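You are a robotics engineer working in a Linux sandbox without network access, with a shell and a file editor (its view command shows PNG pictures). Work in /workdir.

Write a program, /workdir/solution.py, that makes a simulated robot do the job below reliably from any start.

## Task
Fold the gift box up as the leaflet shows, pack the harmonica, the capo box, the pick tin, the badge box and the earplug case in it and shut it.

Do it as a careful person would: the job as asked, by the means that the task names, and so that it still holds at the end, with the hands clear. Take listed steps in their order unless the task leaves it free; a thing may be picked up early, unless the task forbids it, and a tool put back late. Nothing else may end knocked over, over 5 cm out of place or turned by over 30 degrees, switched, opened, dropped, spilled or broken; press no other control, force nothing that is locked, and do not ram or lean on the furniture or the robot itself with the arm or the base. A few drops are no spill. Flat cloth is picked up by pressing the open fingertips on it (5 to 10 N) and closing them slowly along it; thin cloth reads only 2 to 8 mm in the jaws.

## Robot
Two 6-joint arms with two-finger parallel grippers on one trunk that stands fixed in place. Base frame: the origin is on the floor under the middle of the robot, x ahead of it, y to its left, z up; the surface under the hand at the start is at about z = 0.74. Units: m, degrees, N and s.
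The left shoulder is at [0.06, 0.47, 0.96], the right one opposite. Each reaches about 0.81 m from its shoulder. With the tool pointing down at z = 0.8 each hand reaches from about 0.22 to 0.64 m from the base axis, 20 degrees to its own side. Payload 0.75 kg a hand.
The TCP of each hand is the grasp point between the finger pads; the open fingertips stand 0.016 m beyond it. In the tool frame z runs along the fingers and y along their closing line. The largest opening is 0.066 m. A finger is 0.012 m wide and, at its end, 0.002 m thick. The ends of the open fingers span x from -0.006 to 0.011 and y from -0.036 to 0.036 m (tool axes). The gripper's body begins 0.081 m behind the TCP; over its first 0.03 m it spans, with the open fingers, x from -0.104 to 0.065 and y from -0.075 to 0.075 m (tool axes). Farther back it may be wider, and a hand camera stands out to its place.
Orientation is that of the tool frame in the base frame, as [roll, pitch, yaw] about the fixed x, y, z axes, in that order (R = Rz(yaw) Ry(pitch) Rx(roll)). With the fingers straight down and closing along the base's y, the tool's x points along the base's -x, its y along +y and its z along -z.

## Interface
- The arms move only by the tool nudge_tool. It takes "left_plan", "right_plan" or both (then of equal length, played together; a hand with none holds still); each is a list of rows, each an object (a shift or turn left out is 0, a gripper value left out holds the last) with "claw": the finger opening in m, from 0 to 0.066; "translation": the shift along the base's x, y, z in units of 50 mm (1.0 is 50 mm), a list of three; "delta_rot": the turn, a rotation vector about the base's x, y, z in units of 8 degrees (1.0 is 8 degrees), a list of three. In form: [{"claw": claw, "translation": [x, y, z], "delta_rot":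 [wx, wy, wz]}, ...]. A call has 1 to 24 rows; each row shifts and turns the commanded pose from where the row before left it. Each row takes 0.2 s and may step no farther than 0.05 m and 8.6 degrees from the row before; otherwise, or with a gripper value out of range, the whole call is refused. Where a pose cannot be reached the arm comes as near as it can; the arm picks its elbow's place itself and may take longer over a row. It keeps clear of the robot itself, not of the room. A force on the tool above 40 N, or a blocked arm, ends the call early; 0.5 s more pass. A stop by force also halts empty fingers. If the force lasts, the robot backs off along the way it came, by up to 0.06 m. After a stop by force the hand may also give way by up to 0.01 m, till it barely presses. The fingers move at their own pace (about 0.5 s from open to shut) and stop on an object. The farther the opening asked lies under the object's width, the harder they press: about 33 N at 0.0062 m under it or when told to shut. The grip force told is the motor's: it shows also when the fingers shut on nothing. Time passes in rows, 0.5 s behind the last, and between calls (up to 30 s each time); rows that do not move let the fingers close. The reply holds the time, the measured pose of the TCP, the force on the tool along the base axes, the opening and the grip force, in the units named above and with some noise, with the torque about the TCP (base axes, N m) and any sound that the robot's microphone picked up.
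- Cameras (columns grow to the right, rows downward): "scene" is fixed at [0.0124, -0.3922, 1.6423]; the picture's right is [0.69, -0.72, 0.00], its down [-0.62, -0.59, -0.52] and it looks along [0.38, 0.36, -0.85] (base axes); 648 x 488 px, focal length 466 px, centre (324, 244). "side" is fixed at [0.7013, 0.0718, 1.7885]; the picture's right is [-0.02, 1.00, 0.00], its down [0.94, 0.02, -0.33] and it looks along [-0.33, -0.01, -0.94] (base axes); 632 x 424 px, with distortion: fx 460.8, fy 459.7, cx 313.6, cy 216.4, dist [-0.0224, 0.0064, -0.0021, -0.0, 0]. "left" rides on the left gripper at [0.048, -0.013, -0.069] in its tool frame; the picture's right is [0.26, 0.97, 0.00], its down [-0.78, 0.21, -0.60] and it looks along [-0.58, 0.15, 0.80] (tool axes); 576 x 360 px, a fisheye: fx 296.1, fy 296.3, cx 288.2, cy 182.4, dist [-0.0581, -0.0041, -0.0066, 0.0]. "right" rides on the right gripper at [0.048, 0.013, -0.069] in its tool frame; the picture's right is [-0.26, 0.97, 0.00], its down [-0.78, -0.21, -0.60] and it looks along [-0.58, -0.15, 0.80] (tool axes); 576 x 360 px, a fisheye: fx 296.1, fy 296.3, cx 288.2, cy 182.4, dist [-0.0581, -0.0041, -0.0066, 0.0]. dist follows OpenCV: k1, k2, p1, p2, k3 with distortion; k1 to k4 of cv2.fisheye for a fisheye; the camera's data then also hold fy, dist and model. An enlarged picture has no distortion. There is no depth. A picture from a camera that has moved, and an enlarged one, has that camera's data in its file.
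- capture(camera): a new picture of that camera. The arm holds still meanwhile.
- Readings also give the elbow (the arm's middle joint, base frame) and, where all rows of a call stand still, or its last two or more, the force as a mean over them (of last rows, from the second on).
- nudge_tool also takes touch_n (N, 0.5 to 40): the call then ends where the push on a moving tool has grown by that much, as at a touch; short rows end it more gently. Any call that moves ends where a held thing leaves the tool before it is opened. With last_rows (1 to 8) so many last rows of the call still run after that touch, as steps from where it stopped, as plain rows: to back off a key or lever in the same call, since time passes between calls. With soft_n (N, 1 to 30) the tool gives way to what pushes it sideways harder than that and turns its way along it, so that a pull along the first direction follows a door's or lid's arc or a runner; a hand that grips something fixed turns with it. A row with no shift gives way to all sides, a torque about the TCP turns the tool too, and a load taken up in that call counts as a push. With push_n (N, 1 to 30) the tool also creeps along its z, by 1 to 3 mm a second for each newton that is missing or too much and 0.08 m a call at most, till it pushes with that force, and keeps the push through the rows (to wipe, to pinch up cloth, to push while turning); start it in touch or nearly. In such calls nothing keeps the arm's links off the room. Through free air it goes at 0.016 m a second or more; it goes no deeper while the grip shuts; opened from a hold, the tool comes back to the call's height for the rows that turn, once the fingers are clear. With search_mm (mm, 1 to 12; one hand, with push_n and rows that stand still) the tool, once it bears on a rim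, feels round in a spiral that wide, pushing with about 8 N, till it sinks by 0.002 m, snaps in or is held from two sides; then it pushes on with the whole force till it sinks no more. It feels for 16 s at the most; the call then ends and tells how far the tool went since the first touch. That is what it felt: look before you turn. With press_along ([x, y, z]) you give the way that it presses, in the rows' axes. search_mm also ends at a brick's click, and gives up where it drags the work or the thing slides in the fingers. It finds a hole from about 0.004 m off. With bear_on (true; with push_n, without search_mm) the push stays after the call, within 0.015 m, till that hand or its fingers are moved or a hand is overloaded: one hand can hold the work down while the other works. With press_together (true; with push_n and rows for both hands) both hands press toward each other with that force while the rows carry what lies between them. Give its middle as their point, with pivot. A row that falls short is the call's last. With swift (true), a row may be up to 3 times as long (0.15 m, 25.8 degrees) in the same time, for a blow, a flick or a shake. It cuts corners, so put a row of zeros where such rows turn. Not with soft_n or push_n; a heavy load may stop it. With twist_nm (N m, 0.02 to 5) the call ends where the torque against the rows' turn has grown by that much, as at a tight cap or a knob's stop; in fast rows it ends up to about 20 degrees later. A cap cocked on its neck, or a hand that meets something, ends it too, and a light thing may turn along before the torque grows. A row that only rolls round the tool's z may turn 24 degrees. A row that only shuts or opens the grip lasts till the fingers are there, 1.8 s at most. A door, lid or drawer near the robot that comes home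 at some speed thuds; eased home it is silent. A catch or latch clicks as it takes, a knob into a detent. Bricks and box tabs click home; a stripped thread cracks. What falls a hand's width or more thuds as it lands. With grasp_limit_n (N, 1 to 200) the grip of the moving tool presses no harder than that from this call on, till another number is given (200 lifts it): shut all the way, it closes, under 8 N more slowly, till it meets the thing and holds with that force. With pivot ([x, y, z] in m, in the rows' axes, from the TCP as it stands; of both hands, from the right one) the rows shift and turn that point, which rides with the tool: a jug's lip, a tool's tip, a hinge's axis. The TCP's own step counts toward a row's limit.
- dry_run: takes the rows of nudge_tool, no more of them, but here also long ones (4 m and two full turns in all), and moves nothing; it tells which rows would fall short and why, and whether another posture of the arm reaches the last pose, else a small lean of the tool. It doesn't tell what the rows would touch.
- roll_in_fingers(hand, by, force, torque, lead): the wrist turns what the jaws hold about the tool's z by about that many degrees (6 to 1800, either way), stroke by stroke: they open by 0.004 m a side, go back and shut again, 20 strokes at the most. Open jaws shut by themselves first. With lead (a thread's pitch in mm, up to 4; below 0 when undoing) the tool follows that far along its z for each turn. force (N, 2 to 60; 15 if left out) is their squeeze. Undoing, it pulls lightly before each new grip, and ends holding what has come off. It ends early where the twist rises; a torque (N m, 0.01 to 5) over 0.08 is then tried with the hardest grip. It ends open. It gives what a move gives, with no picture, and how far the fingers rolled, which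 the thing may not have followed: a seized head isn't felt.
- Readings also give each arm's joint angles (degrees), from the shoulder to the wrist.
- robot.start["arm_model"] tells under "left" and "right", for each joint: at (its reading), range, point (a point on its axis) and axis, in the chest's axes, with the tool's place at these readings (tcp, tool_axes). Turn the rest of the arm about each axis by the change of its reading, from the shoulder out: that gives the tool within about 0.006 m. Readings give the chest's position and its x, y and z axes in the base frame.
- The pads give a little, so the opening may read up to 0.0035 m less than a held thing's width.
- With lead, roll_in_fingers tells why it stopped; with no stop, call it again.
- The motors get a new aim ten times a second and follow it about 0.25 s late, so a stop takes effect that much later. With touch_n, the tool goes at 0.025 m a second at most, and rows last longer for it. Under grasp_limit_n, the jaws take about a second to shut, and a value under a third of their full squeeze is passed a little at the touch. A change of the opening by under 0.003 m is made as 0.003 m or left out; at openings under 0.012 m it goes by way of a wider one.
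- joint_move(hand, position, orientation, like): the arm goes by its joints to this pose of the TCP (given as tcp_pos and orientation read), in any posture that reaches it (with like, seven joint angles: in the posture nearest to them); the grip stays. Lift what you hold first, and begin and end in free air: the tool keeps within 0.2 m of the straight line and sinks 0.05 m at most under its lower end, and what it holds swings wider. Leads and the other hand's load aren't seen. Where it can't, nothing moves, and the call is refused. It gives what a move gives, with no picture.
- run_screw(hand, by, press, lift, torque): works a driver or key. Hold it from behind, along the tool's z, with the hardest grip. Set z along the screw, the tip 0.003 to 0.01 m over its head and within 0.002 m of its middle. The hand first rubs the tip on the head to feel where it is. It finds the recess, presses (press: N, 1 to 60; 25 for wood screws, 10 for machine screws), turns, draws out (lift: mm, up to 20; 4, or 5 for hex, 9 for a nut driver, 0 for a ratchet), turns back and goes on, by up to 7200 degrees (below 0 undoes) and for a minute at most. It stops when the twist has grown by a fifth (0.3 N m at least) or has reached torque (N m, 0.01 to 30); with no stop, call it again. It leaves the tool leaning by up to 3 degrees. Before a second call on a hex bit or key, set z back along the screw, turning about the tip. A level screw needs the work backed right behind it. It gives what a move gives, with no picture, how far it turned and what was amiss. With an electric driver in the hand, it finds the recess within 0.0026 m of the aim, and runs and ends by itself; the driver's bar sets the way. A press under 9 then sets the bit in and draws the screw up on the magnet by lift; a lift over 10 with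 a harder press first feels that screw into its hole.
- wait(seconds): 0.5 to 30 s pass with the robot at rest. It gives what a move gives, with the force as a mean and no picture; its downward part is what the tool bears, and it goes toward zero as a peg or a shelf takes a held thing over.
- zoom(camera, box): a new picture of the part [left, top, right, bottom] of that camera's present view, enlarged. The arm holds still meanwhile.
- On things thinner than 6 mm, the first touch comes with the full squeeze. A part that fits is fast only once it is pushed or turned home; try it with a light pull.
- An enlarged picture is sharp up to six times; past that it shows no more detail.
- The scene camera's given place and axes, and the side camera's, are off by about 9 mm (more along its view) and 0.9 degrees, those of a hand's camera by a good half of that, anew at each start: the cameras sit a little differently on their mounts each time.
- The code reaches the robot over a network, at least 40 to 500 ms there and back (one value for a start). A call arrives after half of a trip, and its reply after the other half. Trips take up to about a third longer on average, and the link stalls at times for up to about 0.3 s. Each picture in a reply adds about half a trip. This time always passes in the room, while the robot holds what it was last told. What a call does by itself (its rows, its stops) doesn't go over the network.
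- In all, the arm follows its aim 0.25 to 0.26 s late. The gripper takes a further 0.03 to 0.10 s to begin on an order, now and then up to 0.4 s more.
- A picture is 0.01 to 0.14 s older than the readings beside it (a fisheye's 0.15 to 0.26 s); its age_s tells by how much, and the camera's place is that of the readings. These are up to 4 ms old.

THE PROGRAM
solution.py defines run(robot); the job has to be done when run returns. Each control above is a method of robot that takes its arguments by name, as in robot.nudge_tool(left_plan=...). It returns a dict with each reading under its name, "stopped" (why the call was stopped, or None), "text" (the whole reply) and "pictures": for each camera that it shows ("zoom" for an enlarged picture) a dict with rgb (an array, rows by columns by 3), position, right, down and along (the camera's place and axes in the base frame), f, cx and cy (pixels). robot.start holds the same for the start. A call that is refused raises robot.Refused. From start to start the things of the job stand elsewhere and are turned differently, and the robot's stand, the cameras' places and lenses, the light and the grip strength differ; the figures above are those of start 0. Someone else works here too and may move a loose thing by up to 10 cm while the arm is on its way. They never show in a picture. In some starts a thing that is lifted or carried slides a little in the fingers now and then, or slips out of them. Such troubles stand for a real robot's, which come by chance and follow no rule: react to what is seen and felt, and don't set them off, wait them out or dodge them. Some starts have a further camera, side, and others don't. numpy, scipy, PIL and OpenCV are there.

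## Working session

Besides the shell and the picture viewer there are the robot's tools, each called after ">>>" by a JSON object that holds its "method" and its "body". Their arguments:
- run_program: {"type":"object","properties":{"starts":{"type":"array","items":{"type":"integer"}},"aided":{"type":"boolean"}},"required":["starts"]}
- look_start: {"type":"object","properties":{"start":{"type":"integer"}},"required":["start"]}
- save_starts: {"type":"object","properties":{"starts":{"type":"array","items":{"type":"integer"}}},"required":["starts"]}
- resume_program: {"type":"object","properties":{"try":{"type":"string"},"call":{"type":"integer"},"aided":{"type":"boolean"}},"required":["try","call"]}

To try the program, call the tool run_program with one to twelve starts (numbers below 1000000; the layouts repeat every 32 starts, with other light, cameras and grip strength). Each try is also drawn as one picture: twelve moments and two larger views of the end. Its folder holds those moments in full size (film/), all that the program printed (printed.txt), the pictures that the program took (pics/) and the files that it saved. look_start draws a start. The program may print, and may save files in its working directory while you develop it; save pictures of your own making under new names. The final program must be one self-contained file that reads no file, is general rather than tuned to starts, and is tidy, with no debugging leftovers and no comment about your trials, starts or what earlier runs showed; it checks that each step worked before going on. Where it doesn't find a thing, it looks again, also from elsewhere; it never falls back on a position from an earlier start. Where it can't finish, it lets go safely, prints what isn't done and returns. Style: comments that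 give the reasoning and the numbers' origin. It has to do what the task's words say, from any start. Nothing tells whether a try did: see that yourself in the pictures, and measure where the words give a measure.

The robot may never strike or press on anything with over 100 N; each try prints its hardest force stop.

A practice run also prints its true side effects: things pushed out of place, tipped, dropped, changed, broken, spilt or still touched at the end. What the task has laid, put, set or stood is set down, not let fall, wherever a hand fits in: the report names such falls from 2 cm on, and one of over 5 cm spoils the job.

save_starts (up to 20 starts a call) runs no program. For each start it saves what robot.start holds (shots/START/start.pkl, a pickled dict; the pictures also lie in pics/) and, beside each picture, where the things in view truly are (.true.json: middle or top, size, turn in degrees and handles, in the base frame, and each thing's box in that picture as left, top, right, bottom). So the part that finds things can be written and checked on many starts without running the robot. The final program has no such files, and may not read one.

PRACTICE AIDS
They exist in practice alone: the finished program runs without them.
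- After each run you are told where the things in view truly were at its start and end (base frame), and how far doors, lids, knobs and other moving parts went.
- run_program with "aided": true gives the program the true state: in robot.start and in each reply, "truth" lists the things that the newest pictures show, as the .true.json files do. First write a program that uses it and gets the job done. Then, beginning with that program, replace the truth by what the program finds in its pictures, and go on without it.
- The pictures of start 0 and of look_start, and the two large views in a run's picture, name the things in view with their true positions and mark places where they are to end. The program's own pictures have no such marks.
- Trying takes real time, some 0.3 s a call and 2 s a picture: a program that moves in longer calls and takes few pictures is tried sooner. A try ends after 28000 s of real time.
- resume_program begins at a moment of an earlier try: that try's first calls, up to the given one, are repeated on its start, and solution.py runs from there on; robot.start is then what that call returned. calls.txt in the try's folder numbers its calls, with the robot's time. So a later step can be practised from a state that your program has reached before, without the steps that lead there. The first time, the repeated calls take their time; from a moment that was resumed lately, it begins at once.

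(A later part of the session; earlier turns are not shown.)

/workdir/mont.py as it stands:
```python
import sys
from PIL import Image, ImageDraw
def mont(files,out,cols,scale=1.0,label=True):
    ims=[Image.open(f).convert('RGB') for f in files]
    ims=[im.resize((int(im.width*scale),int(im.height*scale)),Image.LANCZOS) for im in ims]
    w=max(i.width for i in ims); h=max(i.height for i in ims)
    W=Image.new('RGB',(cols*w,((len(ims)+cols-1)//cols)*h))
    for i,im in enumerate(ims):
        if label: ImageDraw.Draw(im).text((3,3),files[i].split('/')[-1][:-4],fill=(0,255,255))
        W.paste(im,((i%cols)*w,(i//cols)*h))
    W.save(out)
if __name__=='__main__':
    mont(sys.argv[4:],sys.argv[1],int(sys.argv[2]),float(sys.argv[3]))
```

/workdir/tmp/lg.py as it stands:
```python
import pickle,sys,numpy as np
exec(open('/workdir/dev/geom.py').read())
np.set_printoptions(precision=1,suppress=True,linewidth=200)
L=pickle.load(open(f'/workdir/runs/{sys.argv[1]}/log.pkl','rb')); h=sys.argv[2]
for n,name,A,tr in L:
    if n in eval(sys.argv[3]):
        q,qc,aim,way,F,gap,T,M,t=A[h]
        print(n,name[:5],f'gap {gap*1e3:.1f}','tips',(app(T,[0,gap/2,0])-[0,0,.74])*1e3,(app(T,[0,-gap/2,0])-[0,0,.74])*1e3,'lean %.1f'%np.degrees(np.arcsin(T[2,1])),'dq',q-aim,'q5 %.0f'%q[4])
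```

View /workdir/runs/070_start1/film.png

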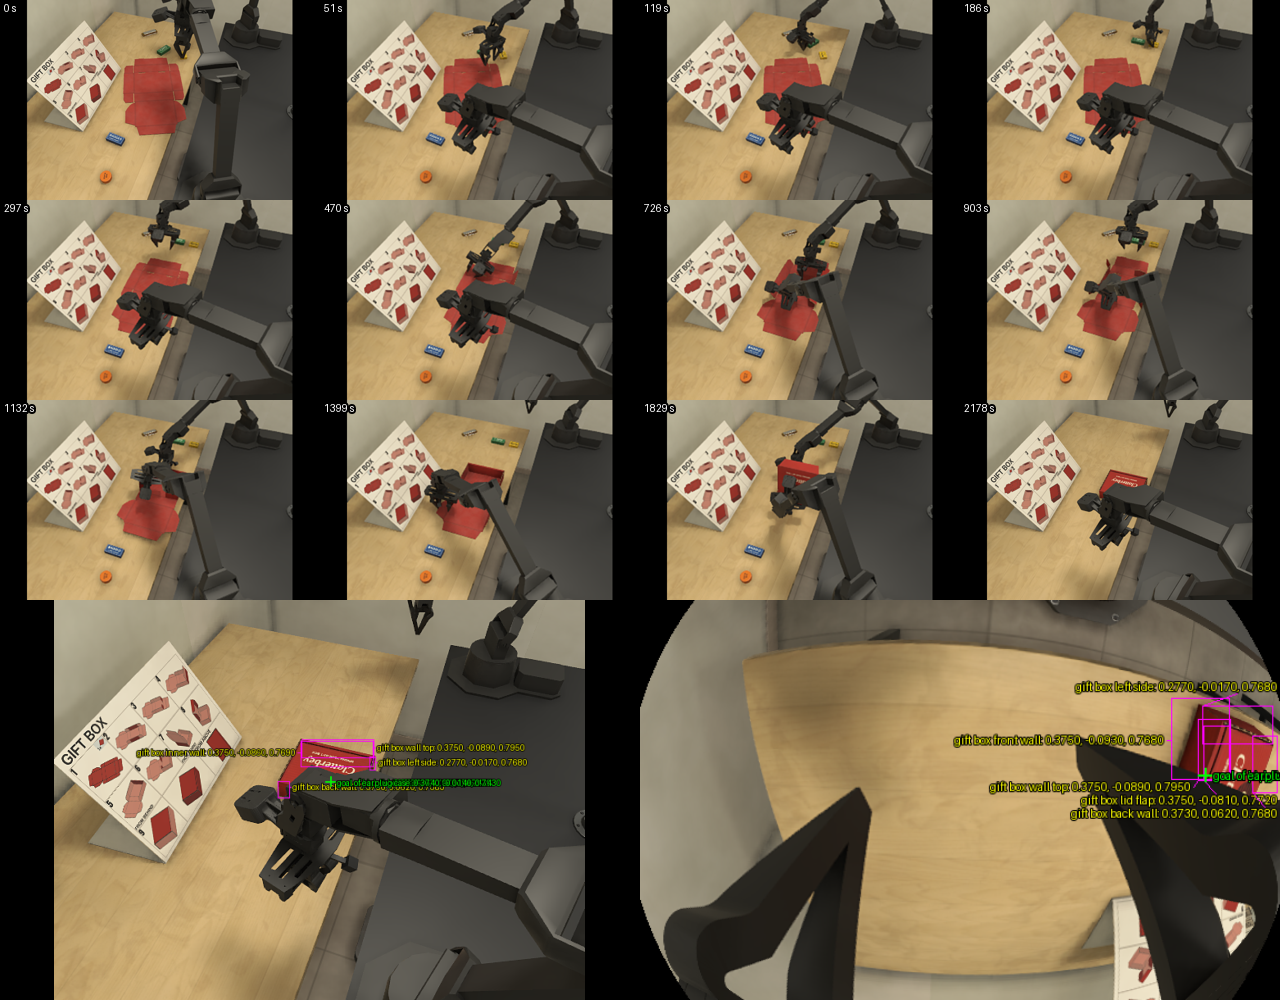

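```bash
cd /workdir && python3 lg.py 070:30 100 200; python3 lg.py 070:30 200 349 f
```

```text
/workdir/runs/070_start30 1 349
100 seek/view_of  <gift 458 116 741 177 0>  | badge box 0.85 [399.8 488. ] off [ 3.8 -1. ] 0
101 make_room/go l[-1 -130 133] e[-1 0 3] g66  
102 make_room/wait  
103 make_room  fit 1.00 moved [0.  0.1] off [ 0.9 -2.1] 0.1 
104 go/claw r[-167 525 241] e[-4 -2 1] g0  
105 hold/go r[-40 294 13] e[-0 1 1] g0  
106 drag/hold r[-40 295 3] e[-0 -0 1] g0  
107 hold/push r[-40 295 3] e[-0 -0 1] g0  
108 go/claw l[-1 -130 132] e[-1 0 2] g0  
109 hold/go l[-41 -166 13] e[-1 1 1] g0  
110 drag/hold l[-42 -166 4] e[-2 1 2] g0  
111 hold/push l[-42 -166 4] e[-2 1 2] g0  
112 slide/drag r[-40 295 3] e[-0 -0 1] g0 l[-42 -166 4] e[-2 1 2] g0  
113 slide/drag r[-46 347 3] e[1 4 1] g0 l[-68 -109 4] e[3 1 2] g0  <gift 439 69 742 179 0> 
114 slide/drag r[-46 348 3] e[1 4 1] g0 l[-68 -108 4] e[2 1 2] g0  
115 seen_there/rise l[-40 -166 22] e[-0 1 -0] g0  
116 seen_there/rise r[-40 297 21] e[-0 -2 -1] g0  <gift 438 66 742 179 0> 
117 seen_there/park r[-164 461 241] e[-0 -1 1] g0  
118 go/claw l[-39 -165 24] e[1 -0 2] g66  
119 seen_there/go l[-1 -131 129] e[-1 1 -1] g66  
120 seen_there/wait  
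121 slide/seen_there  fit 1.00 moved [5.2 3.9] off [ 1.2 -2.1] 0.2 
122 land/go l[-125 -41 33] e[-2 1 1] g66  
123 land/wait  
124 crease/land  fit 1.00 moved [-0.3  0.5] off [ 1.  -1.6] 0.3 
125 crease/land l[-125 -42 9] e[-2 2 -1] g66  
126 crease/land l[-123 -39 5] e[-0 -1 1] g66  
127 land/push l[-122 -38 4] e[0 -2 0] g66  
128 land/lean_to l[-122 -38 5] e[1 -2 5] g66  
129 land/lean_to l[-123 -38 3] e[0 -2 1] g66  
130 land/lean_to l[-123 -39 3] e[-0 -1 1] g66  
131 land/lean_to l[-123 -39 3] e[-0 -1 1] g66  
132 strokes/claw l[-121 -39 3] e[2 -1 1] g58  
133 strokes/lean_to l[-121 -39 3] e[-2 -1 1] g58  
134 strokes/lean_to l[-114 -41 14] e[1 1 -3] g40  <gift 433 68 742 -180 0> 
135 raise_sides/crease l[-116 -40 24] e[-0 -0 -1] g40  
136 crease/rise l[-116 -39 94] e[-1 -1 -2] g40  
137 go/claw l[-116 -39 94] e[-1 -1 -1] g66  
138 crease/go l[-2 -111 129] e[-2 1 -1] g66  
139 crease/wait  
140 raise_sides/crease  fit 0.96 moved [-5.9  3. ] off [ 0.1 -1.6] -0.2 near side:65(0)
141 hold/go r[-34 295 11] e[-1 -0 -1] g0  
142 drag/hold r[-32 295 3] e[1 0 1] g0  
143 hold/push r[-32 295 3] e[0 0 1] g0  
144 go/claw l[5 -108 131] e[-2 1 1] g0  
145 hold/go l[-34 -165 13] e[-0 0 1] g0  
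146 drag/hold l[-37 -167 4] e[-3 2 2] g0  
147 hold/push l[-36 -167 4] e[-2 2 2] g0  <gift 433 69 742 180 0> 
148 slide/drag r[-31 295 3] e[1 0 1] g0 l[-36 -167 4] e[-2 2 2] g0  
149 slide/drag r[-103 303 4] e[6 -0 2] g0 l[-106 -159 4] e[6 1 2] g0  <gift 365 61 742 180 0> 
150 slide/drag r[-103 303 4] e[6 -0 2] g0 l[-106 -159 4] e[6 1 2] g0  
151 seen_there/rise l[-34 -166 20] e[-1 1 -2] g0  
152 seen_there/rise r[-33 296 20] e[-1 -1 -2] g0  
153 seen_there/park r[-87 461 241] e[-2 -1 0] g0  
154 go/claw l[-34 -166 21] e[-1 1 -1] g66  
155 seen_there/go l[-1 -130 129] e[-1 0 -1] g66  
156 seen_there/wait  
157 slide/seen_there  fit 1.00 moved [ 9.1 -2.4] off [ 1.1 -2.4] -0.5 near side:50(0)
158 land/go l[121 -40 34] e[-2 -0 2] g66  
159 land/wait  
160 crease/land  fit 0.99 moved [-0.9  1.9] off [ 0.2 -0.5] -0.7 near side:50(0)
161 crease/land l[124 -40 12] e[1 -0 1] g66  
162 crease/land l[124 -40 5] e[1 -0 1] g66  
163 land/push l[123 -40 5] e[0 0 1] g66  
164 land/lean_to l[125 -40 4] e[2 0 5] g65  
165 land/lean_to l[124 -40 3] e[1 0 1] g65  
166 land/lean_to l[125 -40 3] e[2 0 1] g66  
167 strokes/claw l[121 -40 3] e[-2 -0 1] g58  
168 strokes/lean_to l[121 -40 3] e[2 -0 1] g57  
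169 strokes/lean_to l[117 -40 18] e[2 -0 1] g54 far side:34 
170 strokes/push l[114 -40 15] e[-1 0 -2] g41 far side:13 <gift 361 60 742 -180 0> 
171 strokes/lean_to l[123 -40 5] e[0 0 1] g66  <gift 358 59 742 -179 0> 
172 strokes/push l[123 -40 5] e[0 0 1] g66  
173 strokes/claw l[120 -39 4] e[-3 -1 0] g51  
174 strokes/lean_to l[119 -39 5] e[4 -1 1] g51  
175 strokes/lean_to l[110 -39 23] e[2 -1 2] g49 far side:58 
176 strokes/push l[109 -40 23] e[1 -0 2] g49  
177 strokes/lean_to l[123 -39 5] e[-0 -1 1] g66 far side:28 
178 strokes/push l[123 -39 5] e[0 -1 1] g66  
179 strokes/claw l[118 -37 4] e[-5 -3 0] g46 far side:26 <gift 361 58 742 -179 0> 
180 strokes/lean_to l[118 -37 5] e[5 -3 1] g46 far side:28 
181 strokes/lean_to l[107 -38 21] e[1 -2 2] g43 far side:73 
182 strokes/push l[107 -38 22] e[0 -2 2] g43  
183 strokes/lean_to l[123 -39 5] e[-0 -1 1] g66 far side:37 <gift 358 58 742 -178 0> 
184 strokes/push l[123 -39 4] e[-0 -1 1] g66  
185 strokes/claw l[118 -38 4] e[0 0 0] g48  <gift 361 58 742 -179 0>  stopped in row 1 (left hand): the force on the tool passed i
186 strokes/lean_to l[115 -40 6] e[1 -0 2] g51  
187 strokes/lean_to l[110 -40 27] e[2 -0 5] g51  
188 strokes/push l[108 -42 24] e[0 2 3] g51  
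189 strokes/lean_to l[123 -41 5] e[-0 1 2] g66  
190 strokes/push l[123 -41 5] e[0 1 1] g66  
191 strokes/claw l[119 -39 4] e[-4 -1 1] g39 far side:40 <gift 366 57 742 -180 0> 
192 strokes/lean_to l[112 -40 5] e[3 0 1] g27 far side:57 
193 strokes/lean_to l[100 -44 11] e[0 4 -1] g18 far side:110 <gift 362 61 742 -179 0> 
194 strokes/lean_to l[98 -40 7] e[-0 0 2] g3 far side:96 <gift 364 61 742 179 0> 
195 strokes/lean_to l[121 -40 5] e[-2 -0 1] g66 far side:60 <gift 358 59 741 -180 0> 
196 raise_sides/crease l[123 -41 12] e[0 1 0] g66  <gift 358 59 742 180 0> 
197 crease/rise l[124 -41 83] e[1 1 1] g66  
198 crease/go l[0 -111 132] e[0 1 2] g66  
199 crease/wait  
200 raise_sides/crease  fit 0.96 moved [-4.1 -2. ] off [ 1.2 -1.5] -0.2 far side:59(60) near side:51(0)
/workdir/runs/070_start30 1 349
200 raise_sides/crease fit 0.96 moved [-4.1 -2 ] off [ 1.2 -1.5] -0.2 far side:59(60) near side:51(0)
203 crease/land fit 1.00 moved [ 1.2 -0.1] off [ 2.3 -1.6] -0.0 near side:51(0) far side:60(60)
237 raise_sides/crease fit 1.00 moved [-3.2 -1.4] off [ 1.1 -2 ] -0.1 inner:15(4) near side:2(0) far side:59(59)
240 crease/land fit 0.99 moved [1.2 0.3] off [ 2.3 -1.7] 0.1 near side:2(0) far side:60(59)
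265 raise_sides/crease fit 1.00 moved [-0.2 -5.3] off [ 1.1 -2 ] -0.5 inner:29(17) near side:-0(0) far side:58(59)
268 crease/land fit 0.97 moved [0.6 0.7] off [ 1.8 -1.3] -0.5 near side:-0(0) far side:60(59)
275 strokes/push  stopped in row 2 (left hand): the held thing left the tool; 
284 raise_sides/crease fit 0.97 moved [ 2.8 -7.3] off [ 0.6 -2.6] 0.0 inner:34(24) near side:0(0) far side:58(59)
301 slide/seen_there fit 1.00 moved [ 2.2 -4.7] off [ 1.2 -2.7] -0.3 near side:0(0) far side:59(59)
307 overbend/settle  stopped in row 1 (left hand): the force on the tool passed i
317 overbend/stands fit 1.00 moved [-0.6 -2.8] off [ 0.6 -2.6] -0.2 near side:2(0) near front ear:-14(0) near back ear:-1(0)
333 overbend/stands fit 1.00 moved [-0.3 -0.8] off [ 1.3 -2.4] -0.2 near side:7(0) near front ear:-3(0) near back ear:-2(0)
349 overbend/stands fit 1.00 moved [-0.2 -0.2] off [ 1.1 -2.6] -0.2 near side:4(0) near front ear:-2(0) near back ear:-2(0)
```

```bash
cd /workdir && ls runs/070_start30/pics | head -80 | tr '\n' ' '; grep -n capture runs/070_start30/calls.txt | sed -n 20,40p
```

```text
000_left.json 000_left.png 000_right.json 000_right.png 000_scene.json 000_scene.png 000_side.json 000_side.png 005_left.json 005_left.png 009_left.json 009_left.png 013_left.json 013_left.png 017_left.json 017_left.png 020_left.json 020_left.png 024_left.json 024_left.png 028_left.json 028_left.png 033_right.json 033_right.png 037_right.json 037_right.png 041_right.json 041_right.png 045_right.json 045_right.png 049_right.json 049_right.png 052_right.json 052_right.png 056_right.json 056_right.png 061_right.json 061_right.png 066_left.json 066_left.png 071_right.json 071_right.png 076_left.json 076_left.png 081_right.json 081_right.png 101_right.json 101_right.png 106_left.json 106_left.png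 120_left.json 120_left.png 124_left.json 124_left.png 127_left.json 127_left.png 148_left.json 148_left.png 152_left.json 152_left.png 170_left.json 170_left.png 189_left.json 189_left.png 193_left.json 193_left.png 238_left.json 238_left.png 241_left.json 241_left.png 278_left.json 278_left.png 282_left.json 282_left.png 309_left.json 309_left.png 312_left.json 312_left.png 329_left.json 329_left.png 81:81 136.5 s capture
85:85 143.7 s capture
97:97 164.4 s capture
100:100 168.1 s capture
103:103 174.0 s capture
121:121 209.0 s capture
124:124 213.5 s capture
140:140 243.5 s capture
157:157 276.9 s capture
160:160 281.5 s capture
200:200 372.9 s capture
203:203 378.9 s capture
237:237 460.6 s capture
240:240 466.6 s capture
265:265 529.1 s capture
268:268 534.9 s capture
284:284 567.1 s capture
301:301 599.4 s capture
317:317 633.0 s capture
333:333 691.1 s capture
349:349 749.2 s capture
```

```bash
cd /workdir && python3 mont.py tmp/m.png 2 1.2 runs/070_start30/pics/148_left.png runs/070_start30/pics/170_left.png runs/070_start30/pics/189_left.png runs/070_start30/pics/278_left.png
```

```text
(no output)
```

View /workdir/tmp/m.png

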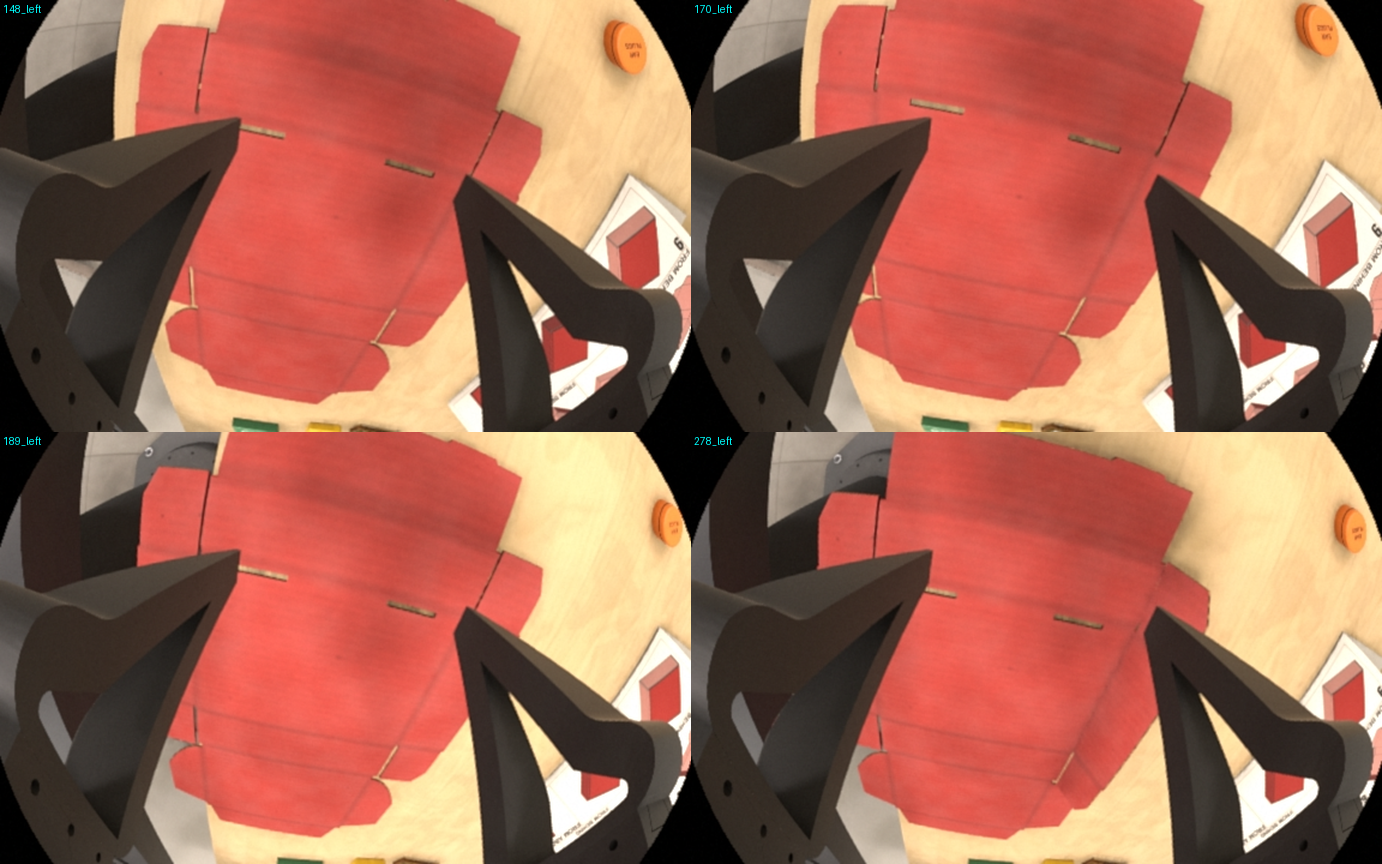

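```bash
cd /workdir && python3 lg.py 070:26 408 500; echo; python3 lg.py 070:0 440 472
```

```text
/workdir/runs/070_start26 1 972
408 fold_front_ears/front_ear near back ear:-37 far back ear:-40 near front ear:80 inner:38 top:7 far side:92 far front ear:80 <gift 394 -59 741 2 0> fit 0.87 moved [-0.1 -0.6] off [1.2 0.3] -0.2 far front ear:83(80) inner:46(38)
409 hold/rise l[-1 97 23] e[0 -1 1] g0  <gift 391 -56 742 2 0> 
410 hold/go l[7 -42 18] e[2 -2 6] g0 near side:87 
411 roll_front_wall/hold l[6 -42 6] e[1 -2 4] g0  
412 hold/push l[5 -41 5] e[1 -1 3] g0  
413 roll_front_wall/go r[1 -169 130] e[1 1 0] g66  
414 roll_front_wall/wait  
415 roll_front_wall  fit 0.85 moved [-2.   2.4] off [2.2 0.6] 0.1 inner:47(38)
416 go/claw r[2 -172 131] e[1 1 1] g30  
417 lift_front/go r[3 -179 48] e[3 0 0] g30  
418 roll_front_wall/lift_front r[7 -163 32] e[7 -1 2] g30  
419 lift_front/claw r[7 -162 31] e[7 0 1] g2  
420 roll_front_wall/lift_front r[6 -100 96] e[6 -8 5] g3 near front ear:86 inner:16 top:5 front:67 far side:86 far front ear:87 
421 lift_front/wait front:69 
422 roll_front_wall/lift_front r[4 -133 74] e[4 1 3] g2 inner:35 top:7 front:35 
423 lift_front/claw r[4 -134 74] e[4 1 3] g30  
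424 roll_front_wall/lift_front r[0 -143 103] e[0 -1 -2] g30  
425 hold/rise l[5 -42 17] e[-1 1 -5] g0  <gift 388 -54 742 1 0> 
426 hold/go l[3 50 14] e[3 0 2] g0  
427 roll_front_wall/hold l[5 48 6] e[5 -2 4] g0  
428 hold/push l[4 48 5] e[5 -2 3] g0  
429 go/claw r[1 -143 106] e[1 -1 1] g66  
430 roll_front_wall/go r[0 -112 130] e[0 -2 -0] g66  
431 roll_front_wall/wait  
432 roll_front_wall  fit 0.98 moved [-4.1  3.8] off [1.1 1.4] -0.2 front:35(35) inner:43(35)
433 roll/go r[2 -181 38] e[2 1 -1] g66  
434 roll_front_wall/roll r[2 -162 39] e[2 -1 -0] g66  
435 roll/follow r[-0 -125 52] e[-0 -1 -3] g55 front:60 
436 roll/follow r[2 -99 60] e[2 -0 0] g52 inner:39 top:10 front:77 
437 roll/follow r[3 -80 59] e[3 -0 1] g48 near front ear:90 front:89 far front ear:90 
438 roll/follow r[4 -69 53] e[4 -1 2] g45 inner:59 top:17 
439 roll/follow r[5 -64 46] e[5 2 5] g48 inner:73 top:21 
440 roll/follow r[3 -63 41] e[3 3 4] g42 inner:95 
441 roll/follow r[3 -63 35] e[2 2 6] g29 inner:118 
442 roll/follow r[3 -67 31] e[3 4 13] g21 inner:124 top:29 
443 roll/follow r[4 -71 25] e[4 3 9] g13 inner:122 top:49 
444 roll_front_wall/roll r[4 -73 24] e[4 -0 8] g9 top:57 
445 roll_front_wall/roll r[5 -73 23] e[5 -0 16] g9 inner:120 top:60 
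446 roll_front_wall/press_home r[5 -73 20] e[2 -0 8] g8  
447 press_home/rise l[3 46 79] e[-0 -0 -3] g0  
448 roll_front_wall/press_home l[-36 -3 89] e[39 46 0] g0   left hand out of reach, approached as far as the arm can: row 8 (row 8: the arm would meet the other arm; short by 0.003 m and 3.0 degrees)
449 roll_front_wall/claw r[4 -73 13] e[1 0 1] g66 near front ear:86 inner:71 top:33 front:57 far front ear:86 
450 roll_front_wall/rise r[3 -75 88] e[-0 -2 -4] g66 front:52 
451 back_off/push r[3 -75 90] e[0 -2 -2] g66  
452 back_off/claw r[3 -74 90] e[0 -1 -2] g66  
453 back_off/draw_back r[6 -75 109] e[-2 -2 -3] g66  
454 back_off/draw_back r[12 -76 131] e[-2 -3 -5] g66  
455 back_off/rise r[13 -77 153] e[-1 -4 -22] g66  
456 hold/go l[-33 -21 128] e[0 0 0] g0   stopped in row 5 (left hand): the force on the tool passed i
457 back_off/push r[14 -77 154] e[-0 -0 0] g66  
458 back_off/claw r[14 -77 154] e[-0 -0 0] g66  
459 back_off/draw_back r[16 -78 162] e[-4 -1 -12] g66  
460 back_off/draw_back r[25 -79 185] e[-1 -4 -13] g66  
461 back_off/rise r[29 -78 221] e[0 0 0] g66   stopped in row 4 (right hand): the force on the tool passed 
462 hold/go l[-2 49 14] e[-2 -1 2] g0  
463 roll_front_wall/hold l[1 49 5] e[1 -1 3] g0  
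464 hold/push l[2 48 4] e[2 -2 2] g0  
465 roll_front_wall/go r[0 -108 132] e[0 2 2] g66  
466 roll_front_wall/wait  
467 roll_front_wall  fit 1.00 moved [ 0.4 -1.7] off [ 0.5 -0.3] -0.1 front:50(52) inner:53(71) top:51(33)
468 roll/go r[3 -118 66] e[2 2 3] g66  
469 roll_front_wall/roll r[2 -109 44] e[2 1 0] g66  
470 roll/follow r[1 -80 57] e[1 -0 -1] g50 front:62 
471 roll/follow r[1 -70 52] e[1 -2 2] g46 near front ear:88 front:75 far front ear:88 
472 roll/follow r[1 -65 41] e[1 0 -0] g47 inner:78 top:36 
473 roll/follow r[1 -64 40] e[1 2 4] g41 inner:85 top:38 front:79 
474 roll/follow r[1 -64 34] e[1 1 5] g31 near side:89 inner:99 top:43 front:86 far side:89 
475 roll/follow r[2 -68 24] e[2 3 6] g18 inner:115 top:50 front:89 
476 roll/follow   stopped in row 4 (right hand): the held thing left the tool;
477 roll/follow l[0 51 5] e[-0 -0 3] g0 inner:122 top:54 
478 roll_front_wall/roll r[1 -70 22] e[1 3 6] g8 top:58 
479 roll_front_wall/roll r[1 -70 22] e[1 3 15] g8  
480 roll_front_wall/press_home r[1 -70 21] e[-2 3 9] g8 inner:120 
481 press_home/rise l[-1 52 84] e[-1 1 2] g0  <gift 386 -50 742 3 0> 
482 roll_front_wall/press_home l[-78 -46 98] e[-3 -2 9] g0  
483 roll_front_wall/press_home l[-63 -63 65] e[2 2 -2] g0 top:60 
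484 press_home/settle l[-63 -64 66] e[2 1 -1] g0  
485 press_home/settle l[-64 -65 67] e[1 -0 0] g0  
486 roll_front_wall/press_home l[-65 -69 64] e[-0 -4 5] g0  
487 press_home/push l[-65 -67 61] e[-0 -2 2] g0  
488 press_home/claw r[2 -67 21] e[-1 6 9] g8  
489 press_home/claw r[2 -68 20] e[-1 5 8] g14 inner:108 top:69 
490 press_home/claw r[3 -68 20] e[-0 5 8] g8 top:72 
491 press_home/claw r[4 -69 20] e[1 4 8] g13 inner:100 top:79  heard: click, click
492 press_home/push l[-66 -65 59] e[-1 -0 0] g0  
493 press_home/wait inner:96 top:85 
494 press_home/push l[-66 -64 58] e[-1 0 -1] g0  
495 press_home/wait inner:90 top:90 
496 press_home/rise l[-67 -63 60] e[-2 2 -9] g0  
497 roll_front_wall/press_home l[-94 -5 113] e[1 -0 -6] g0  
498 fold_back_ears r[4 -68 14] e[1 3 2] g13  
499 fold_back_ears/claw r[3 -68 15] e[0 3 3] g9 back:-2 <gift 388 -50 745 2 2> 
500 fold_back_ears/push r[3 -68 14] e[-1 3 2] g8  

/workdir/runs/070_start0 1 1014
440 hold/go l[0 51 14] e[0 1 2] g0 near back ear:-34 inner:27 top:5 near side:86 front:34 far back ear:-24 far side:88 far front ear:85 <gift 381 -56 742 2 0> 
441 roll_front_wall/hold l[4 47 5] e[4 -3 3] g0  
442 hold/push l[4 47 5] e[4 -2 3] g0  
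443 go/claw r[-2 -157 101] e[-2 -1 0] g66  
444 roll_front_wall/go r[0 -111 130] e[0 -1 -0] g66  
445 roll_front_wall/wait  
446 roll_front_wall  fit 0.89 moved [-7.2  3.3] off [2.3 1.7] 0.8 front:33(34) inner:35(27)
447 roll/go r[1 -187 36] e[1 1 0] g66  
448 roll_front_wall/roll r[0 -168 36] e[0 -0 -0] g66 near front ear:86 
449 roll/follow r[0 -126 55] e[1 -1 1] g55 inner:30 top:7 front:62 
450 roll/follow r[1 -101 61] e[1 -2 1] g52 inner:33 near front ear:88 front:78 far front ear:88 
451 roll/follow r[2 -82 60] e[2 -2 2] g46 inner:36 top:10 near front ear:90 front:90 
452 roll/follow r[3 -71 55] e[4 -3 5] g46 inner:54 top:17 
453 roll/follow r[5 -65 50] e[5 1 8] g49 inner:64 top:24 
454 roll/follow r[4 -64 43] e[4 1 7] g42 inner:88 
455 roll/follow r[2 -64 36] e[2 2 7] g31 inner:114 
456 roll/follow r[4 -69 31] e[4 3 12] g20 inner:125 top:32 
457 roll/follow r[4 -71 28] e[4 3 11] g14 top:45 
458 roll_front_wall/roll r[4 -74 26] e[4 -1 10] g9 inner:122 top:57 
459 roll_front_wall/roll r[5 -74 23] e[5 -0 16] g9 top:59 
460 roll_front_wall/press_home r[6 -73 21] e[3 0 9] g8 inner:120 
461 press_home/rise l[9 47 81] e[2 1 -1] g0 near side:88 
462 roll_front_wall/press_home l[-28 3 88] e[44 53 -1] g0   left hand out of reach, approached as far as the arm can: row 7 (row 7: the arm would meet the other arm; short by 0.004 m and 3.0 degrees)
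463 roll_front_wall/claw r[4 -72 17] e[1 1 5] g66 inner:71 top:33 near front ear:86 front:57 far front ear:86 
464 roll_front_wall/rise r[3 -75 93] e[0 -2 1] g66 front:52 
465 back_off/push r[3 -74 94] e[1 -1 2] g66  
466 back_off/claw r[4 -74 95] e[1 -1 3] g66  
467 back_off/draw_back r[7 -74 111] e[-1 -1 -0] g66  
468 back_off/draw_back r[10 -76 130] e[-3 -3 -6] g66  
469 back_off/rise r[14 -77 157] e[0 0 0] g66   stopped in row 4 (right hand): the force on the tool passed 
470 hold/go l[5 47 21] e[5 -2 9] g0  
471 roll_front_wall/hold l[4 48 5] e[4 -2 3] g0  
472 hold/push l[4 48 4] e[4 -2 2] g0  
```

```bash
cd /workdir && python3 lg.py 070:2 441 525
```

```text
/workdir/runs/070_start2 1 1010
441 fold_front_ears/front_ear far back ear:-41 near back ear:-31 far side:92 near front ear:83 inner:38 far front ear:81 <gift 396 -62 741 0 0> fit 0.91 moved [ 0.8 -0.3] off [ 3.6 -1.3] 0.4 far front ear:84(81) inner:39(38)
442 hold/rise l[-3 101 19] e[-1 -2 -3] g0  <gift 393 -60 742 0 0> 
443 hold/go l[7 -43 21] e[2 -3 9] g0 near side:87 
444 roll_front_wall/hold l[6 -42 5] e[1 -2 3] g0  
445 hold/push l[6 -42 5] e[1 -2 3] g0  
446 roll_front_wall/go r[-1 -168 130] e[-1 2 -0] g66  
447 roll_front_wall/wait  
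448 roll_front_wall  fit 0.88 moved [-2.   1.4] off [ 4.6 -0.8] 0.6 inner:40(38)
449 go/claw r[1 -171 130] e[-1 1 0] g30  
450 lift_front/go r[4 -181 45] e[4 2 1] g30  
451 roll_front_wall/lift_front r[-0 -166 26] e[-0 -0 0] g30  
452 lift_front/claw r[0 -164 27] e[0 2 1] g2 inner:42 
453 roll_front_wall/lift_front r[1 -102 96] e[1 -6 3] g2 far side:87 near front ear:87 inner:17 top:-2 front:68 far front ear:87 
454 lift_front/wait inner:13 front:72 
455 roll_front_wall/lift_front r[1 -138 70] e[1 1 0] g2 inner:38 top:1 front:32 
456 lift_front/claw r[1 -138 70] e[1 1 0] g30 inner:34 
457 roll_front_wall/lift_front r[-1 -150 102] e[-1 -0 -1] g30  
458 hold/rise l[5 -40 15] e[-2 1 -7] g0  <gift 390 -56 742 0 0> 
459 hold/go l[3 49 15] e[3 -1 3] g0  
460 roll_front_wall/hold l[3 49 5] e[3 -1 3] g0  
461 hold/push l[3 49 4] e[3 -1 2] g0  
462 go/claw r[-0 -151 105] e[-0 -0 1] g66  
463 roll_front_wall/go r[0 -110 130] e[0 -0 0] g66  
464 roll_front_wall/wait  
465 roll_front_wall  fit 0.99 moved [-5.   6.4] off [2.6 0.6] 0.3 front:31(32) inner:37(34)
466 roll/go r[1 -187 36] e[1 1 1] g66  
467 roll_front_wall/roll r[1 -168 33] e[1 0 -1] g66  
468 roll/follow r[1 -126 54] e[1 -2 -1] g55 front:62 
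469 roll/follow r[1 -99 60] e[1 -1 1] g50 inner:41 top:4 front:78 
470 roll/follow r[1 -81 59] e[1 -1 1] g47 near front ear:90 inner:44 front:90 far front ear:90 
471 roll/follow r[3 -69 53] e[3 -1 2] g47 inner:64 top:12 
472 roll/follow r[4 -64 48] e[4 1 6] g48 inner:79 top:14 
473 roll/follow r[3 -63 41] e[3 2 4] g42 inner:102 
474 roll/follow r[2 -64 34] e[2 1 4] g32 inner:128 top:10 
475 roll/follow r[2 -69 29] e[2 3 10] g20 inner:126 top:30 
476 roll/follow r[2 -72 25] e[2 2 9] g13 inner:122 top:50 
477 roll_front_wall/roll r[3 -74 24] e[3 -1 8] g8 top:57 
478 roll_front_wall/roll r[3 -74 24] e[3 -1 17] g8  
479 roll_front_wall/press_home   stopped in row 2 (right hand): the force on the tool passed 
480 roll_front_wall/press_home l[6 45 4] e[1 1 2] g0 inner:120 top:60 
481 roll_front_wall/claw r[2 -72 24] e[-1 2 0] g66 inner:99 top:42 front:87 
482 roll_front_wall/rise r[2 -74 106] e[-1 0 2] g66 near front ear:86 inner:72 top:32 front:52 far front ear:86 <gift 387 -54 741 1 0> 
483 back_off/push r[2 -74 107] e[-1 0 3] g66  
484 back_off/claw r[2 -74 107] e[-0 1 4] g66  
485 back_off/draw_back r[2 -74 126] e[-1 -0 2] g66  
486 back_off/draw_back r[3 -74 148] e[-0 -0 -0] g66  
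487 back_off/rise r[5 -75 189] e[2 -1 0] g66  
488 hold/rise l[-2 46 19] e[-6 3 -3] g0  <gift 382 -51 742 1 0> 
489 hold/go l[-5 51 16] e[-5 1 4] g0  
490 roll_front_wall/hold l[1 48 5] e[1 -2 3] g0  
491 hold/push l[2 48 4] e[2 -2 2] g0  
492 roll_front_wall/go r[0 -108 132] e[0 2 2] g66  
493 roll_front_wall/wait  
494 roll_front_wall  fit 1.00 moved [-6.7  5.4] off [2.9 2. ] 0.0 front:51(52) inner:85(72) top:17(32)
495 roll/go r[1 -120 66] e[1 3 3] g66  
496 roll_front_wall/roll r[-3 -112 43] e[-3 2 -1] g66  
497 roll/follow r[4 -80 59] e[4 0 1] g50 front:68 
498 roll/follow r[4 -70 51] e[4 -2 1] g46 near front ear:89 front:82 far front ear:89 
499 roll/follow r[3 -66 43] e[3 -1 1] g46 inner:76 
500 roll/follow r[2 -65 39] e[2 0 3] g40 inner:85 top:36 front:85 
501 roll/follow r[2 -65 33] e[2 0 3] g30 inner:100 top:42 front:90 
502 roll/follow   stopped in row 2 (right hand): the held thing left the tool;
503 roll/follow l[7 46 4] e[-0 1 2] g0 inner:108 top:45 
504 roll/follow   stopped in row 4 (right hand): the held thing left the tool;
505 roll/follow l[9 45 4] e[2 0 2] g0 inner:120 top:56 
506 roll_front_wall/roll r[3 -73 21] e[3 1 5] g8  
507 roll_front_wall/roll r[3 -72 21] e[3 1 14] g8 top:59 
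508 roll_front_wall/press_home r[3 -73 20] e[-0 0 8] g8  
509 press_home/rise l[11 41 88] e[4 -3 6] g0  <gift 382 -47 742 2 0> 
510 roll_front_wall/press_home l[-70 -50 101] e[5 -3 12] g0  
511 roll_front_wall/press_home l[-63 -68 69] e[2 0 2] g0  
512 press_home/settle l[-64 -68 68] e[1 -1 1] g0  
513 press_home/settle l[-64 -68 67] e[1 -0 0] g0  
514 roll_front_wall/press_home l[-64 -66 60] e[1 1 1] g0  
515 press_home/push l[-64 -66 59] e[1 2 0] g0 top:61 
516 press_home/claw r[4 -70 20] e[1 3 8] g8 inner:119 
517 press_home/claw r[3 -70 21] e[0 3 9] g13 inner:108 top:69 
518 press_home/claw r[4 -70 21] e[1 3 9] g8 far side:88 top:71 
519 press_home/claw r[4 -70 21] e[1 3 9] g13 inner:100 top:80  heard: click, click
520 press_home/push l[-64 -64 57] e[1 3 -2] g0  
521 press_home/wait inner:94 top:87 near side:89 
522 press_home/push l[-64 -64 56] e[1 4 -3] g0 inner:91 top:89 
523 press_home/wait inner:87 top:93 
524 press_home/rise l[-64 -64 62] e[1 4 -7] g0  
525 roll_front_wall/press_home l[-95 -7 112] e[-0 0 -7] g0  
```

```bash
cd /workdir && python3 lg.py 070:26 150 300 | cut -c1-170
```

```text
/workdir/runs/070_start26 1 972
150 go/claw r[1 -105 131] e[3 1 1] g0  <gift 441 -63 742 0 0> 
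151 hold/go r[-41 -165 12] e[-1 0 0] g0  
152 drag/hold r[-39 -165 5] e[1 0 3] g0  
153 hold/push r[-39 -165 5] e[1 0 3] g0  
154 slide/drag l[-40 294 4] e[-0 -1 2] g0 r[-39 -165 5] e[1 0 3] g0  
155 slide/drag l[-120 296 4] e[7 -1 2] g0 r[-119 -163 5] e[7 -0 3] g0  <gift 363 -61 742 0 0> 
156 slide/drag l[-121 296 4] e[7 -1 2] g0 r[-120 -163 5] e[7 -0 3] g0  
157 seen_there/rise l[-39 293 20] e[1 -2 -2] g0 near side:54 
158 seen_there/rise r[-43 -167 20] e[-3 -2 -2] g0  <gift 360 -61 742 0 0> 
159 seen_there/park l[-86 460 239] e[-1 0 -1] g0  
160 go/claw r[-42 -166 22] e[-2 -1 0] g66  
161 seen_there/go r[-1 -129 131] e[-1 1 1] g66  
162 seen_there/wait  
163 slide/seen_there  fit 0.99 moved [ 6.2 -0.6] off [1.2 0.4] -0.5 near side:60(54)
164 land/go r[122 -42 33] e[-1 -2 1] g66  
165 land/wait  
166 crease/land  fit 0.99 moved [ 0.2 -0.1] off [1.4 0.3] -0.4 near side:60(54)
167 crease/land r[121 -42 9] e[-2 -2 -2] g66  
168 crease/land r[123 -41 6] e[-0 -1 3] g66  
169 land/push r[123 -40 6] e[0 -0 2] g66  
170 land/lean_to r[125 -40 6] e[2 0 7] g65  
171 land/lean_to r[124 -40 4] e[1 0 3] g65  
172 land/lean_to r[125 -40 5] e[2 0 3] g66  
173 strokes/claw r[123 -39 5] e[-0 1 3] g59  <gift 363 -60 742 0 0> 
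174 strokes/lean_to r[123 -39 5] e[3 1 3] g59  
175 strokes/lean_to r[117 -39 20] e[1 1 3] g56 far side:36 
176 strokes/push r[115 -41 16] e[-1 -1 -1] g42 far side:14 <gift 360 -60 742 0 0> 
177 strokes/lean_to r[126 -40 7] e[3 -1 3] g66  <gift 357 -59 742 -1 0> 
178 strokes/push r[126 -40 6] e[3 -0 3] g66  
179 strokes/claw r[122 -39 6] e[-1 1 2] g50 far side:12 <gift 360 -58 742 -1 0> 
180 strokes/lean_to r[122 -39 6] e[6 1 3] g50  
181 strokes/lean_to r[115 -40 18] e[0 0 0] g51 far side:36  stopped in row 12 (right hand): the force on the tool passed
182 back_off/push r[115 -40 18] e[0 0 0] g51 far side:30 <gift 356 -61 742 1 0> 
183 back_off/claw r[118 -40 21] e[3 1 3] g66 far side:16 <gift 352 -61 742 1 0> 
184 back_off/draw_back r[111 -41 43] e[6 2 7] g66 back:2 <gift 344 -67 758 3 6> 
185 back_off/draw_back r[95 -45 58] e[1 2 0] g66  <gift 327 -73 771 4 9> 
186 back_off/rise r[92 -46 99] e[-2 0 2] g66 back:0 <gift 325 -80 742 5 0> 
187 crease/go r[-2 -108 132] e[-2 2 2] g66  
188 crease/wait  
189 raise_sides/crease  fit 0.97 moved [-37.  -19.1] off [-0.6  0.1] 0.4 far side:16(15) near side:54(54)
190 land/go r[122 -41 34] e[-1 -1 3] g66  
191 land/wait  
192 crease/land  fit 0.98 moved [0.9 2.4] off [0.2 2.6] 0.4 near side:54(54)
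193 crease/land r[122 -42 9] e[-1 -2 -1] g66  
194 crease/land r[124 -40 7] e[1 0 3] g66  
195 land/push r[125 -39 7] e[2 1 3] g66  
196 strokes/claw r[123 -38 6] e[-0 2 2] g55  
197 strokes/lean_to r[123 -39 7] e[5 2 3] g55  
198 strokes/lean_to r[110 -40 24] e[1 0 1] g49 far side:58 
199 strokes/push r[110 -40 24] e[0 0 1] g49  
200 strokes/lean_to r[124 -41 7] e[1 -1 3] g66 far side:27 <gift 321 -78 742 4 0> 
201 strokes/push r[124 -41 6] e[1 -1 3] g66  
202 strokes/claw r[119 -39 6] e[-4 1 2] g46  <gift 324 -78 742 4 0> 
203 strokes/lean_to r[118 -39 6] e[5 2 3] g46  
204 strokes/lean_to r[107 -38 22] e[1 2 3] g44 far side:72 
205 strokes/push r[107 -39 23] e[1 1 3] g43  
206 strokes/lean_to r[123 -40 6] e[-0 -0 3] g66 far side:36 <gift 320 -78 742 3 0> 
207 strokes/push r[123 -40 6] e[-0 -0 2] g66  
208 strokes/claw r[117 -39 5] e[-6 0 2] g41  <gift 326 -78 742 4 0> 
209 strokes/lean_to r[114 -39 6] e[4 1 3] g36 far side:46 
210 strokes/lean_to r[101 -39 14] e[-2 0 -2] g23 far side:104 
211 strokes/lean_to r[99 -39 6] e[-2 1 1] g4 far side:93 
212 strokes/lean_to r[120 -38 6] e[-4 1 2] g66 far side:56 <gift 319 -78 741 3 0> 
213 raise_sides/crease r[121 -40 12] e[-2 -0 -0] g66  
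214 crease/rise r[122 -40 81] e[-1 -0 -1] g66  
215 crease/go r[-1 -108 133] e[-1 1 3] g66  
216 crease/wait  
217 raise_sides/crease  fit 0.99 moved [-4.7 -0. ] off [0.5 0.5] 0.4 far side:56(56) near side:53(54)
218 land/go r[-1 -164 31] e[-1 0 -0] g66  
219 land/wait  
220 crease/land  fit 1.00 moved [0.2 0.7] off [0.7 1.3] 0.4 near side:53(54) far side:59(56)
221 crease/land r[-0 -164 10] e[-0 -1 0] g66  
222 crease/land r[-2 -165 6] e[-2 -2 3] g65  
223 land/push r[-1 -165 6] e[-1 -1 2] g65  
224 land/lean_to r[-1 -166 5] e[0 0 0] g66   stopped in row 4 (right hand): the force on the tool passed 
225 back_off/push r[-1 -165 6] e[1 1 0] g66  
226 back_off/claw r[-1 -165 6] e[1 1 1] g66  
227 back_off/draw_back r[1 -165 30] e[2 3 5] g66  
228 back_off/draw_back r[2 -168 52] e[3 2 2] g66  
229 back_off/rise r[-1 -171 91] e[1 -1 1] g66  
230 crease/go r[-1 -149 131] e[-1 1 1] g66  
231 crease/wait  
232 raise_sides/crease  fit 1.00 moved [-0.8  0.4] off [-0.1  0.6] -0.5 inner:2(0) near side:47(54) far side:56(56)
233 land/go r[-1 -165 30] e[-1 -2 -1] g66  
234 land/wait  
235 crease/land  fit 0.98 moved [0.8 0.8] off [0.7 1.4] -0.6 near side:47(54) far side:59(56)
236 crease/land r[-3 -166 9] e[-3 -3 -1] g66  
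237 crease/land r[-0 -165 5] e[-0 -1 2] g65  
238 land/push r[0 -164 5] e[0 -0 2] g65  
239 land/lean_to r[0 -165 5] e[0 0 0] g66   stopped in row 4 (right hand): the force on the tool passed 
240 back_off/push r[2 -164 6] e[1 1 0] g66  
241 back_off/claw r[2 -164 6] e[2 1 1] g66  
242 back_off/draw_back r[4 -163 30] e[3 4 5] g66  
243 back_off/draw_back r[0 -169 51] e[0 1 1] g66  
244 back_off/rise r[2 -169 91] e[2 1 1] g66  
245 crease/go r[0 -149 132] e[0 1 2] g66  
246 crease/wait  
247 raise_sides/crease  fit 0.99 moved [ 0.3 -0. ] off [-0.   0.4] -0.3 inner:1(0) near side:48(54) far side:56(56)
248 land/go r[1 -164 32] e[1 0 0] g66  
249 land/wait  
250 crease/land  fit 0.98 moved [0.9 1.1] off [0.8 1.5] -0.4 near side:48(54) far side:63(56)
251 crease/land r[1 -164 10] e[1 0 -0] g66  
252 crease/land r[1 -163 6] e[1 1 3] g66  
253 land/push r[2 -163 6] e[2 1 2] g66  <gift 321 -75 742 4 0> 
254 land/lean_to r[3 -163 5] e[3 1 7] g66  
255 land/lean_to r[2 -163 3] e[2 1 2] g66  
256 land/lean_to r[2 -163 3] e[2 1 2] g66  
257 strokes/claw r[2 -160 4] e[2 4 2] g57  
258 strokes/lean_to r[2 -160 4] e[2 0 2] g57  
259 strokes/lean_to r[2 -155 19] e[2 2 3] g56 inner:15 top:19 
260 strokes/push r[2 -155 19] e[2 1 3] g54  
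261 strokes/lean_to r[3 -162 6] e[3 2 3] g65 inner:-1 top:4 
262 strokes/push r[3 -162 5] e[3 2 2] g66  
263 strokes/claw r[2 -160 5] e[2 4 2] g55  
264 strokes/lean_to r[2 -160 6] e[2 -1 3] g55  
265 strokes/lean_to r[2 -149 19] e[2 3 -2] g40  <gift 321 -80 742 3 0> 
266 strokes/push r[2 -150 20] e[2 2 -1] g41  
267 strokes/lean_to r[3 -163 5] e[3 1 2] g64  <gift 322 -75 742 4 0> 
268 strokes/push r[3 -163 5] e[3 1 2] g64  
269 strokes/claw r[2 -160 5] e[2 4 2] g56  
270 strokes/lean_to r[2 -160 5] e[3 -1 2] g56  
271 strokes/lean_to r[3 -151 24] e[3 1 3] g54 inner:25 top:20 
272 strokes/push r[2 -150 21] e[0 0 0] g40 inner:7 top:5 <gift 322 -78 742 3 0>  stopped in row 2 (right hand): the held thing left the tool;
273 back_off/push r[2 -150 21] e[0 0 0] g40   stopped in row 1 (right hand): the held thing left the tool;
274 back_off/claw r[3 -152 26] e[2 -1 6] g60  <gift 323 -73 742 3 0> 
275 back_off/draw_back r[2 -138 38] e[1 -1 3] g62  <gift 323 -70 742 3 0> 
276 back_off/draw_back r[3 -119 59] e[1 2 5] g62  
277 back_off/rise r[0 -121 89] e[-1 -1 -5] g62  
278 go/claw r[0 -120 90] e[-2 -0 -4] g66  
279 crease/go r[-1 -149 126] e[-1 1 -4] g66  
280 crease/wait  
281 raise_sides/crease  fit 0.98 moved [2.1 4.1] off [ 1.  -0.4] 0.3 inner:10(7) near side:48(54) far side:57(56)
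282 land/go r[-0 -164 28] e[-0 -0 -4] g66  
283 land/wait  
284 crease/land  fit 0.98 moved [0.5 1.1] off [1.5 0.7] 0.3 near side:48(54) far side:57(56)
285 crease/land r[-0 -165 10] e[-0 -1 0] g66  
286 crease/land r[1 -164 6] e[1 0 3] g65  
287 land/push r[2 -163 5] e[2 1 2] g65  
288 strokes/claw r[2 -159 5] e[2 5 2] g55  
289 strokes/lean_to r[2 -159 6] e[2 -0 3] g55  
290 strokes/lean_to r[3 -150 23] e[2 2 3] g52 inner:38 top:17 
291 strokes/push r[2 -150 24] e[2 2 3] g52  
292 strokes/lean_to r[3 -163 6] e[3 1 3] g64 inner:16 top:5 
293 strokes/push r[3 -163 5] e[3 1 2] g65  
294 strokes/claw r[2 -160 5] e[2 4 2] g51  <gift 325 -73 742 3 0> 
295 strokes/lean_to r[2 -160 5] e[2 -3 2] g51  
296 strokes/lean_to r[2 -150 22] e[2 0 2] g48 inner:53 top:14 
297 strokes/push r[2 -150 22] e[2 0 2] g48  
298 strokes/lean_to r[3 -163 6] e[3 1 3] g64 inner:26 top:6 <gift 324 -70 742 3 0> 
299 strokes/push r[3 -163 5] e[3 1 2] g64  
300 strokes/claw r[2 -159 5] e[2 5 2] g46  <gift 324 -75 742 3 0> 
```

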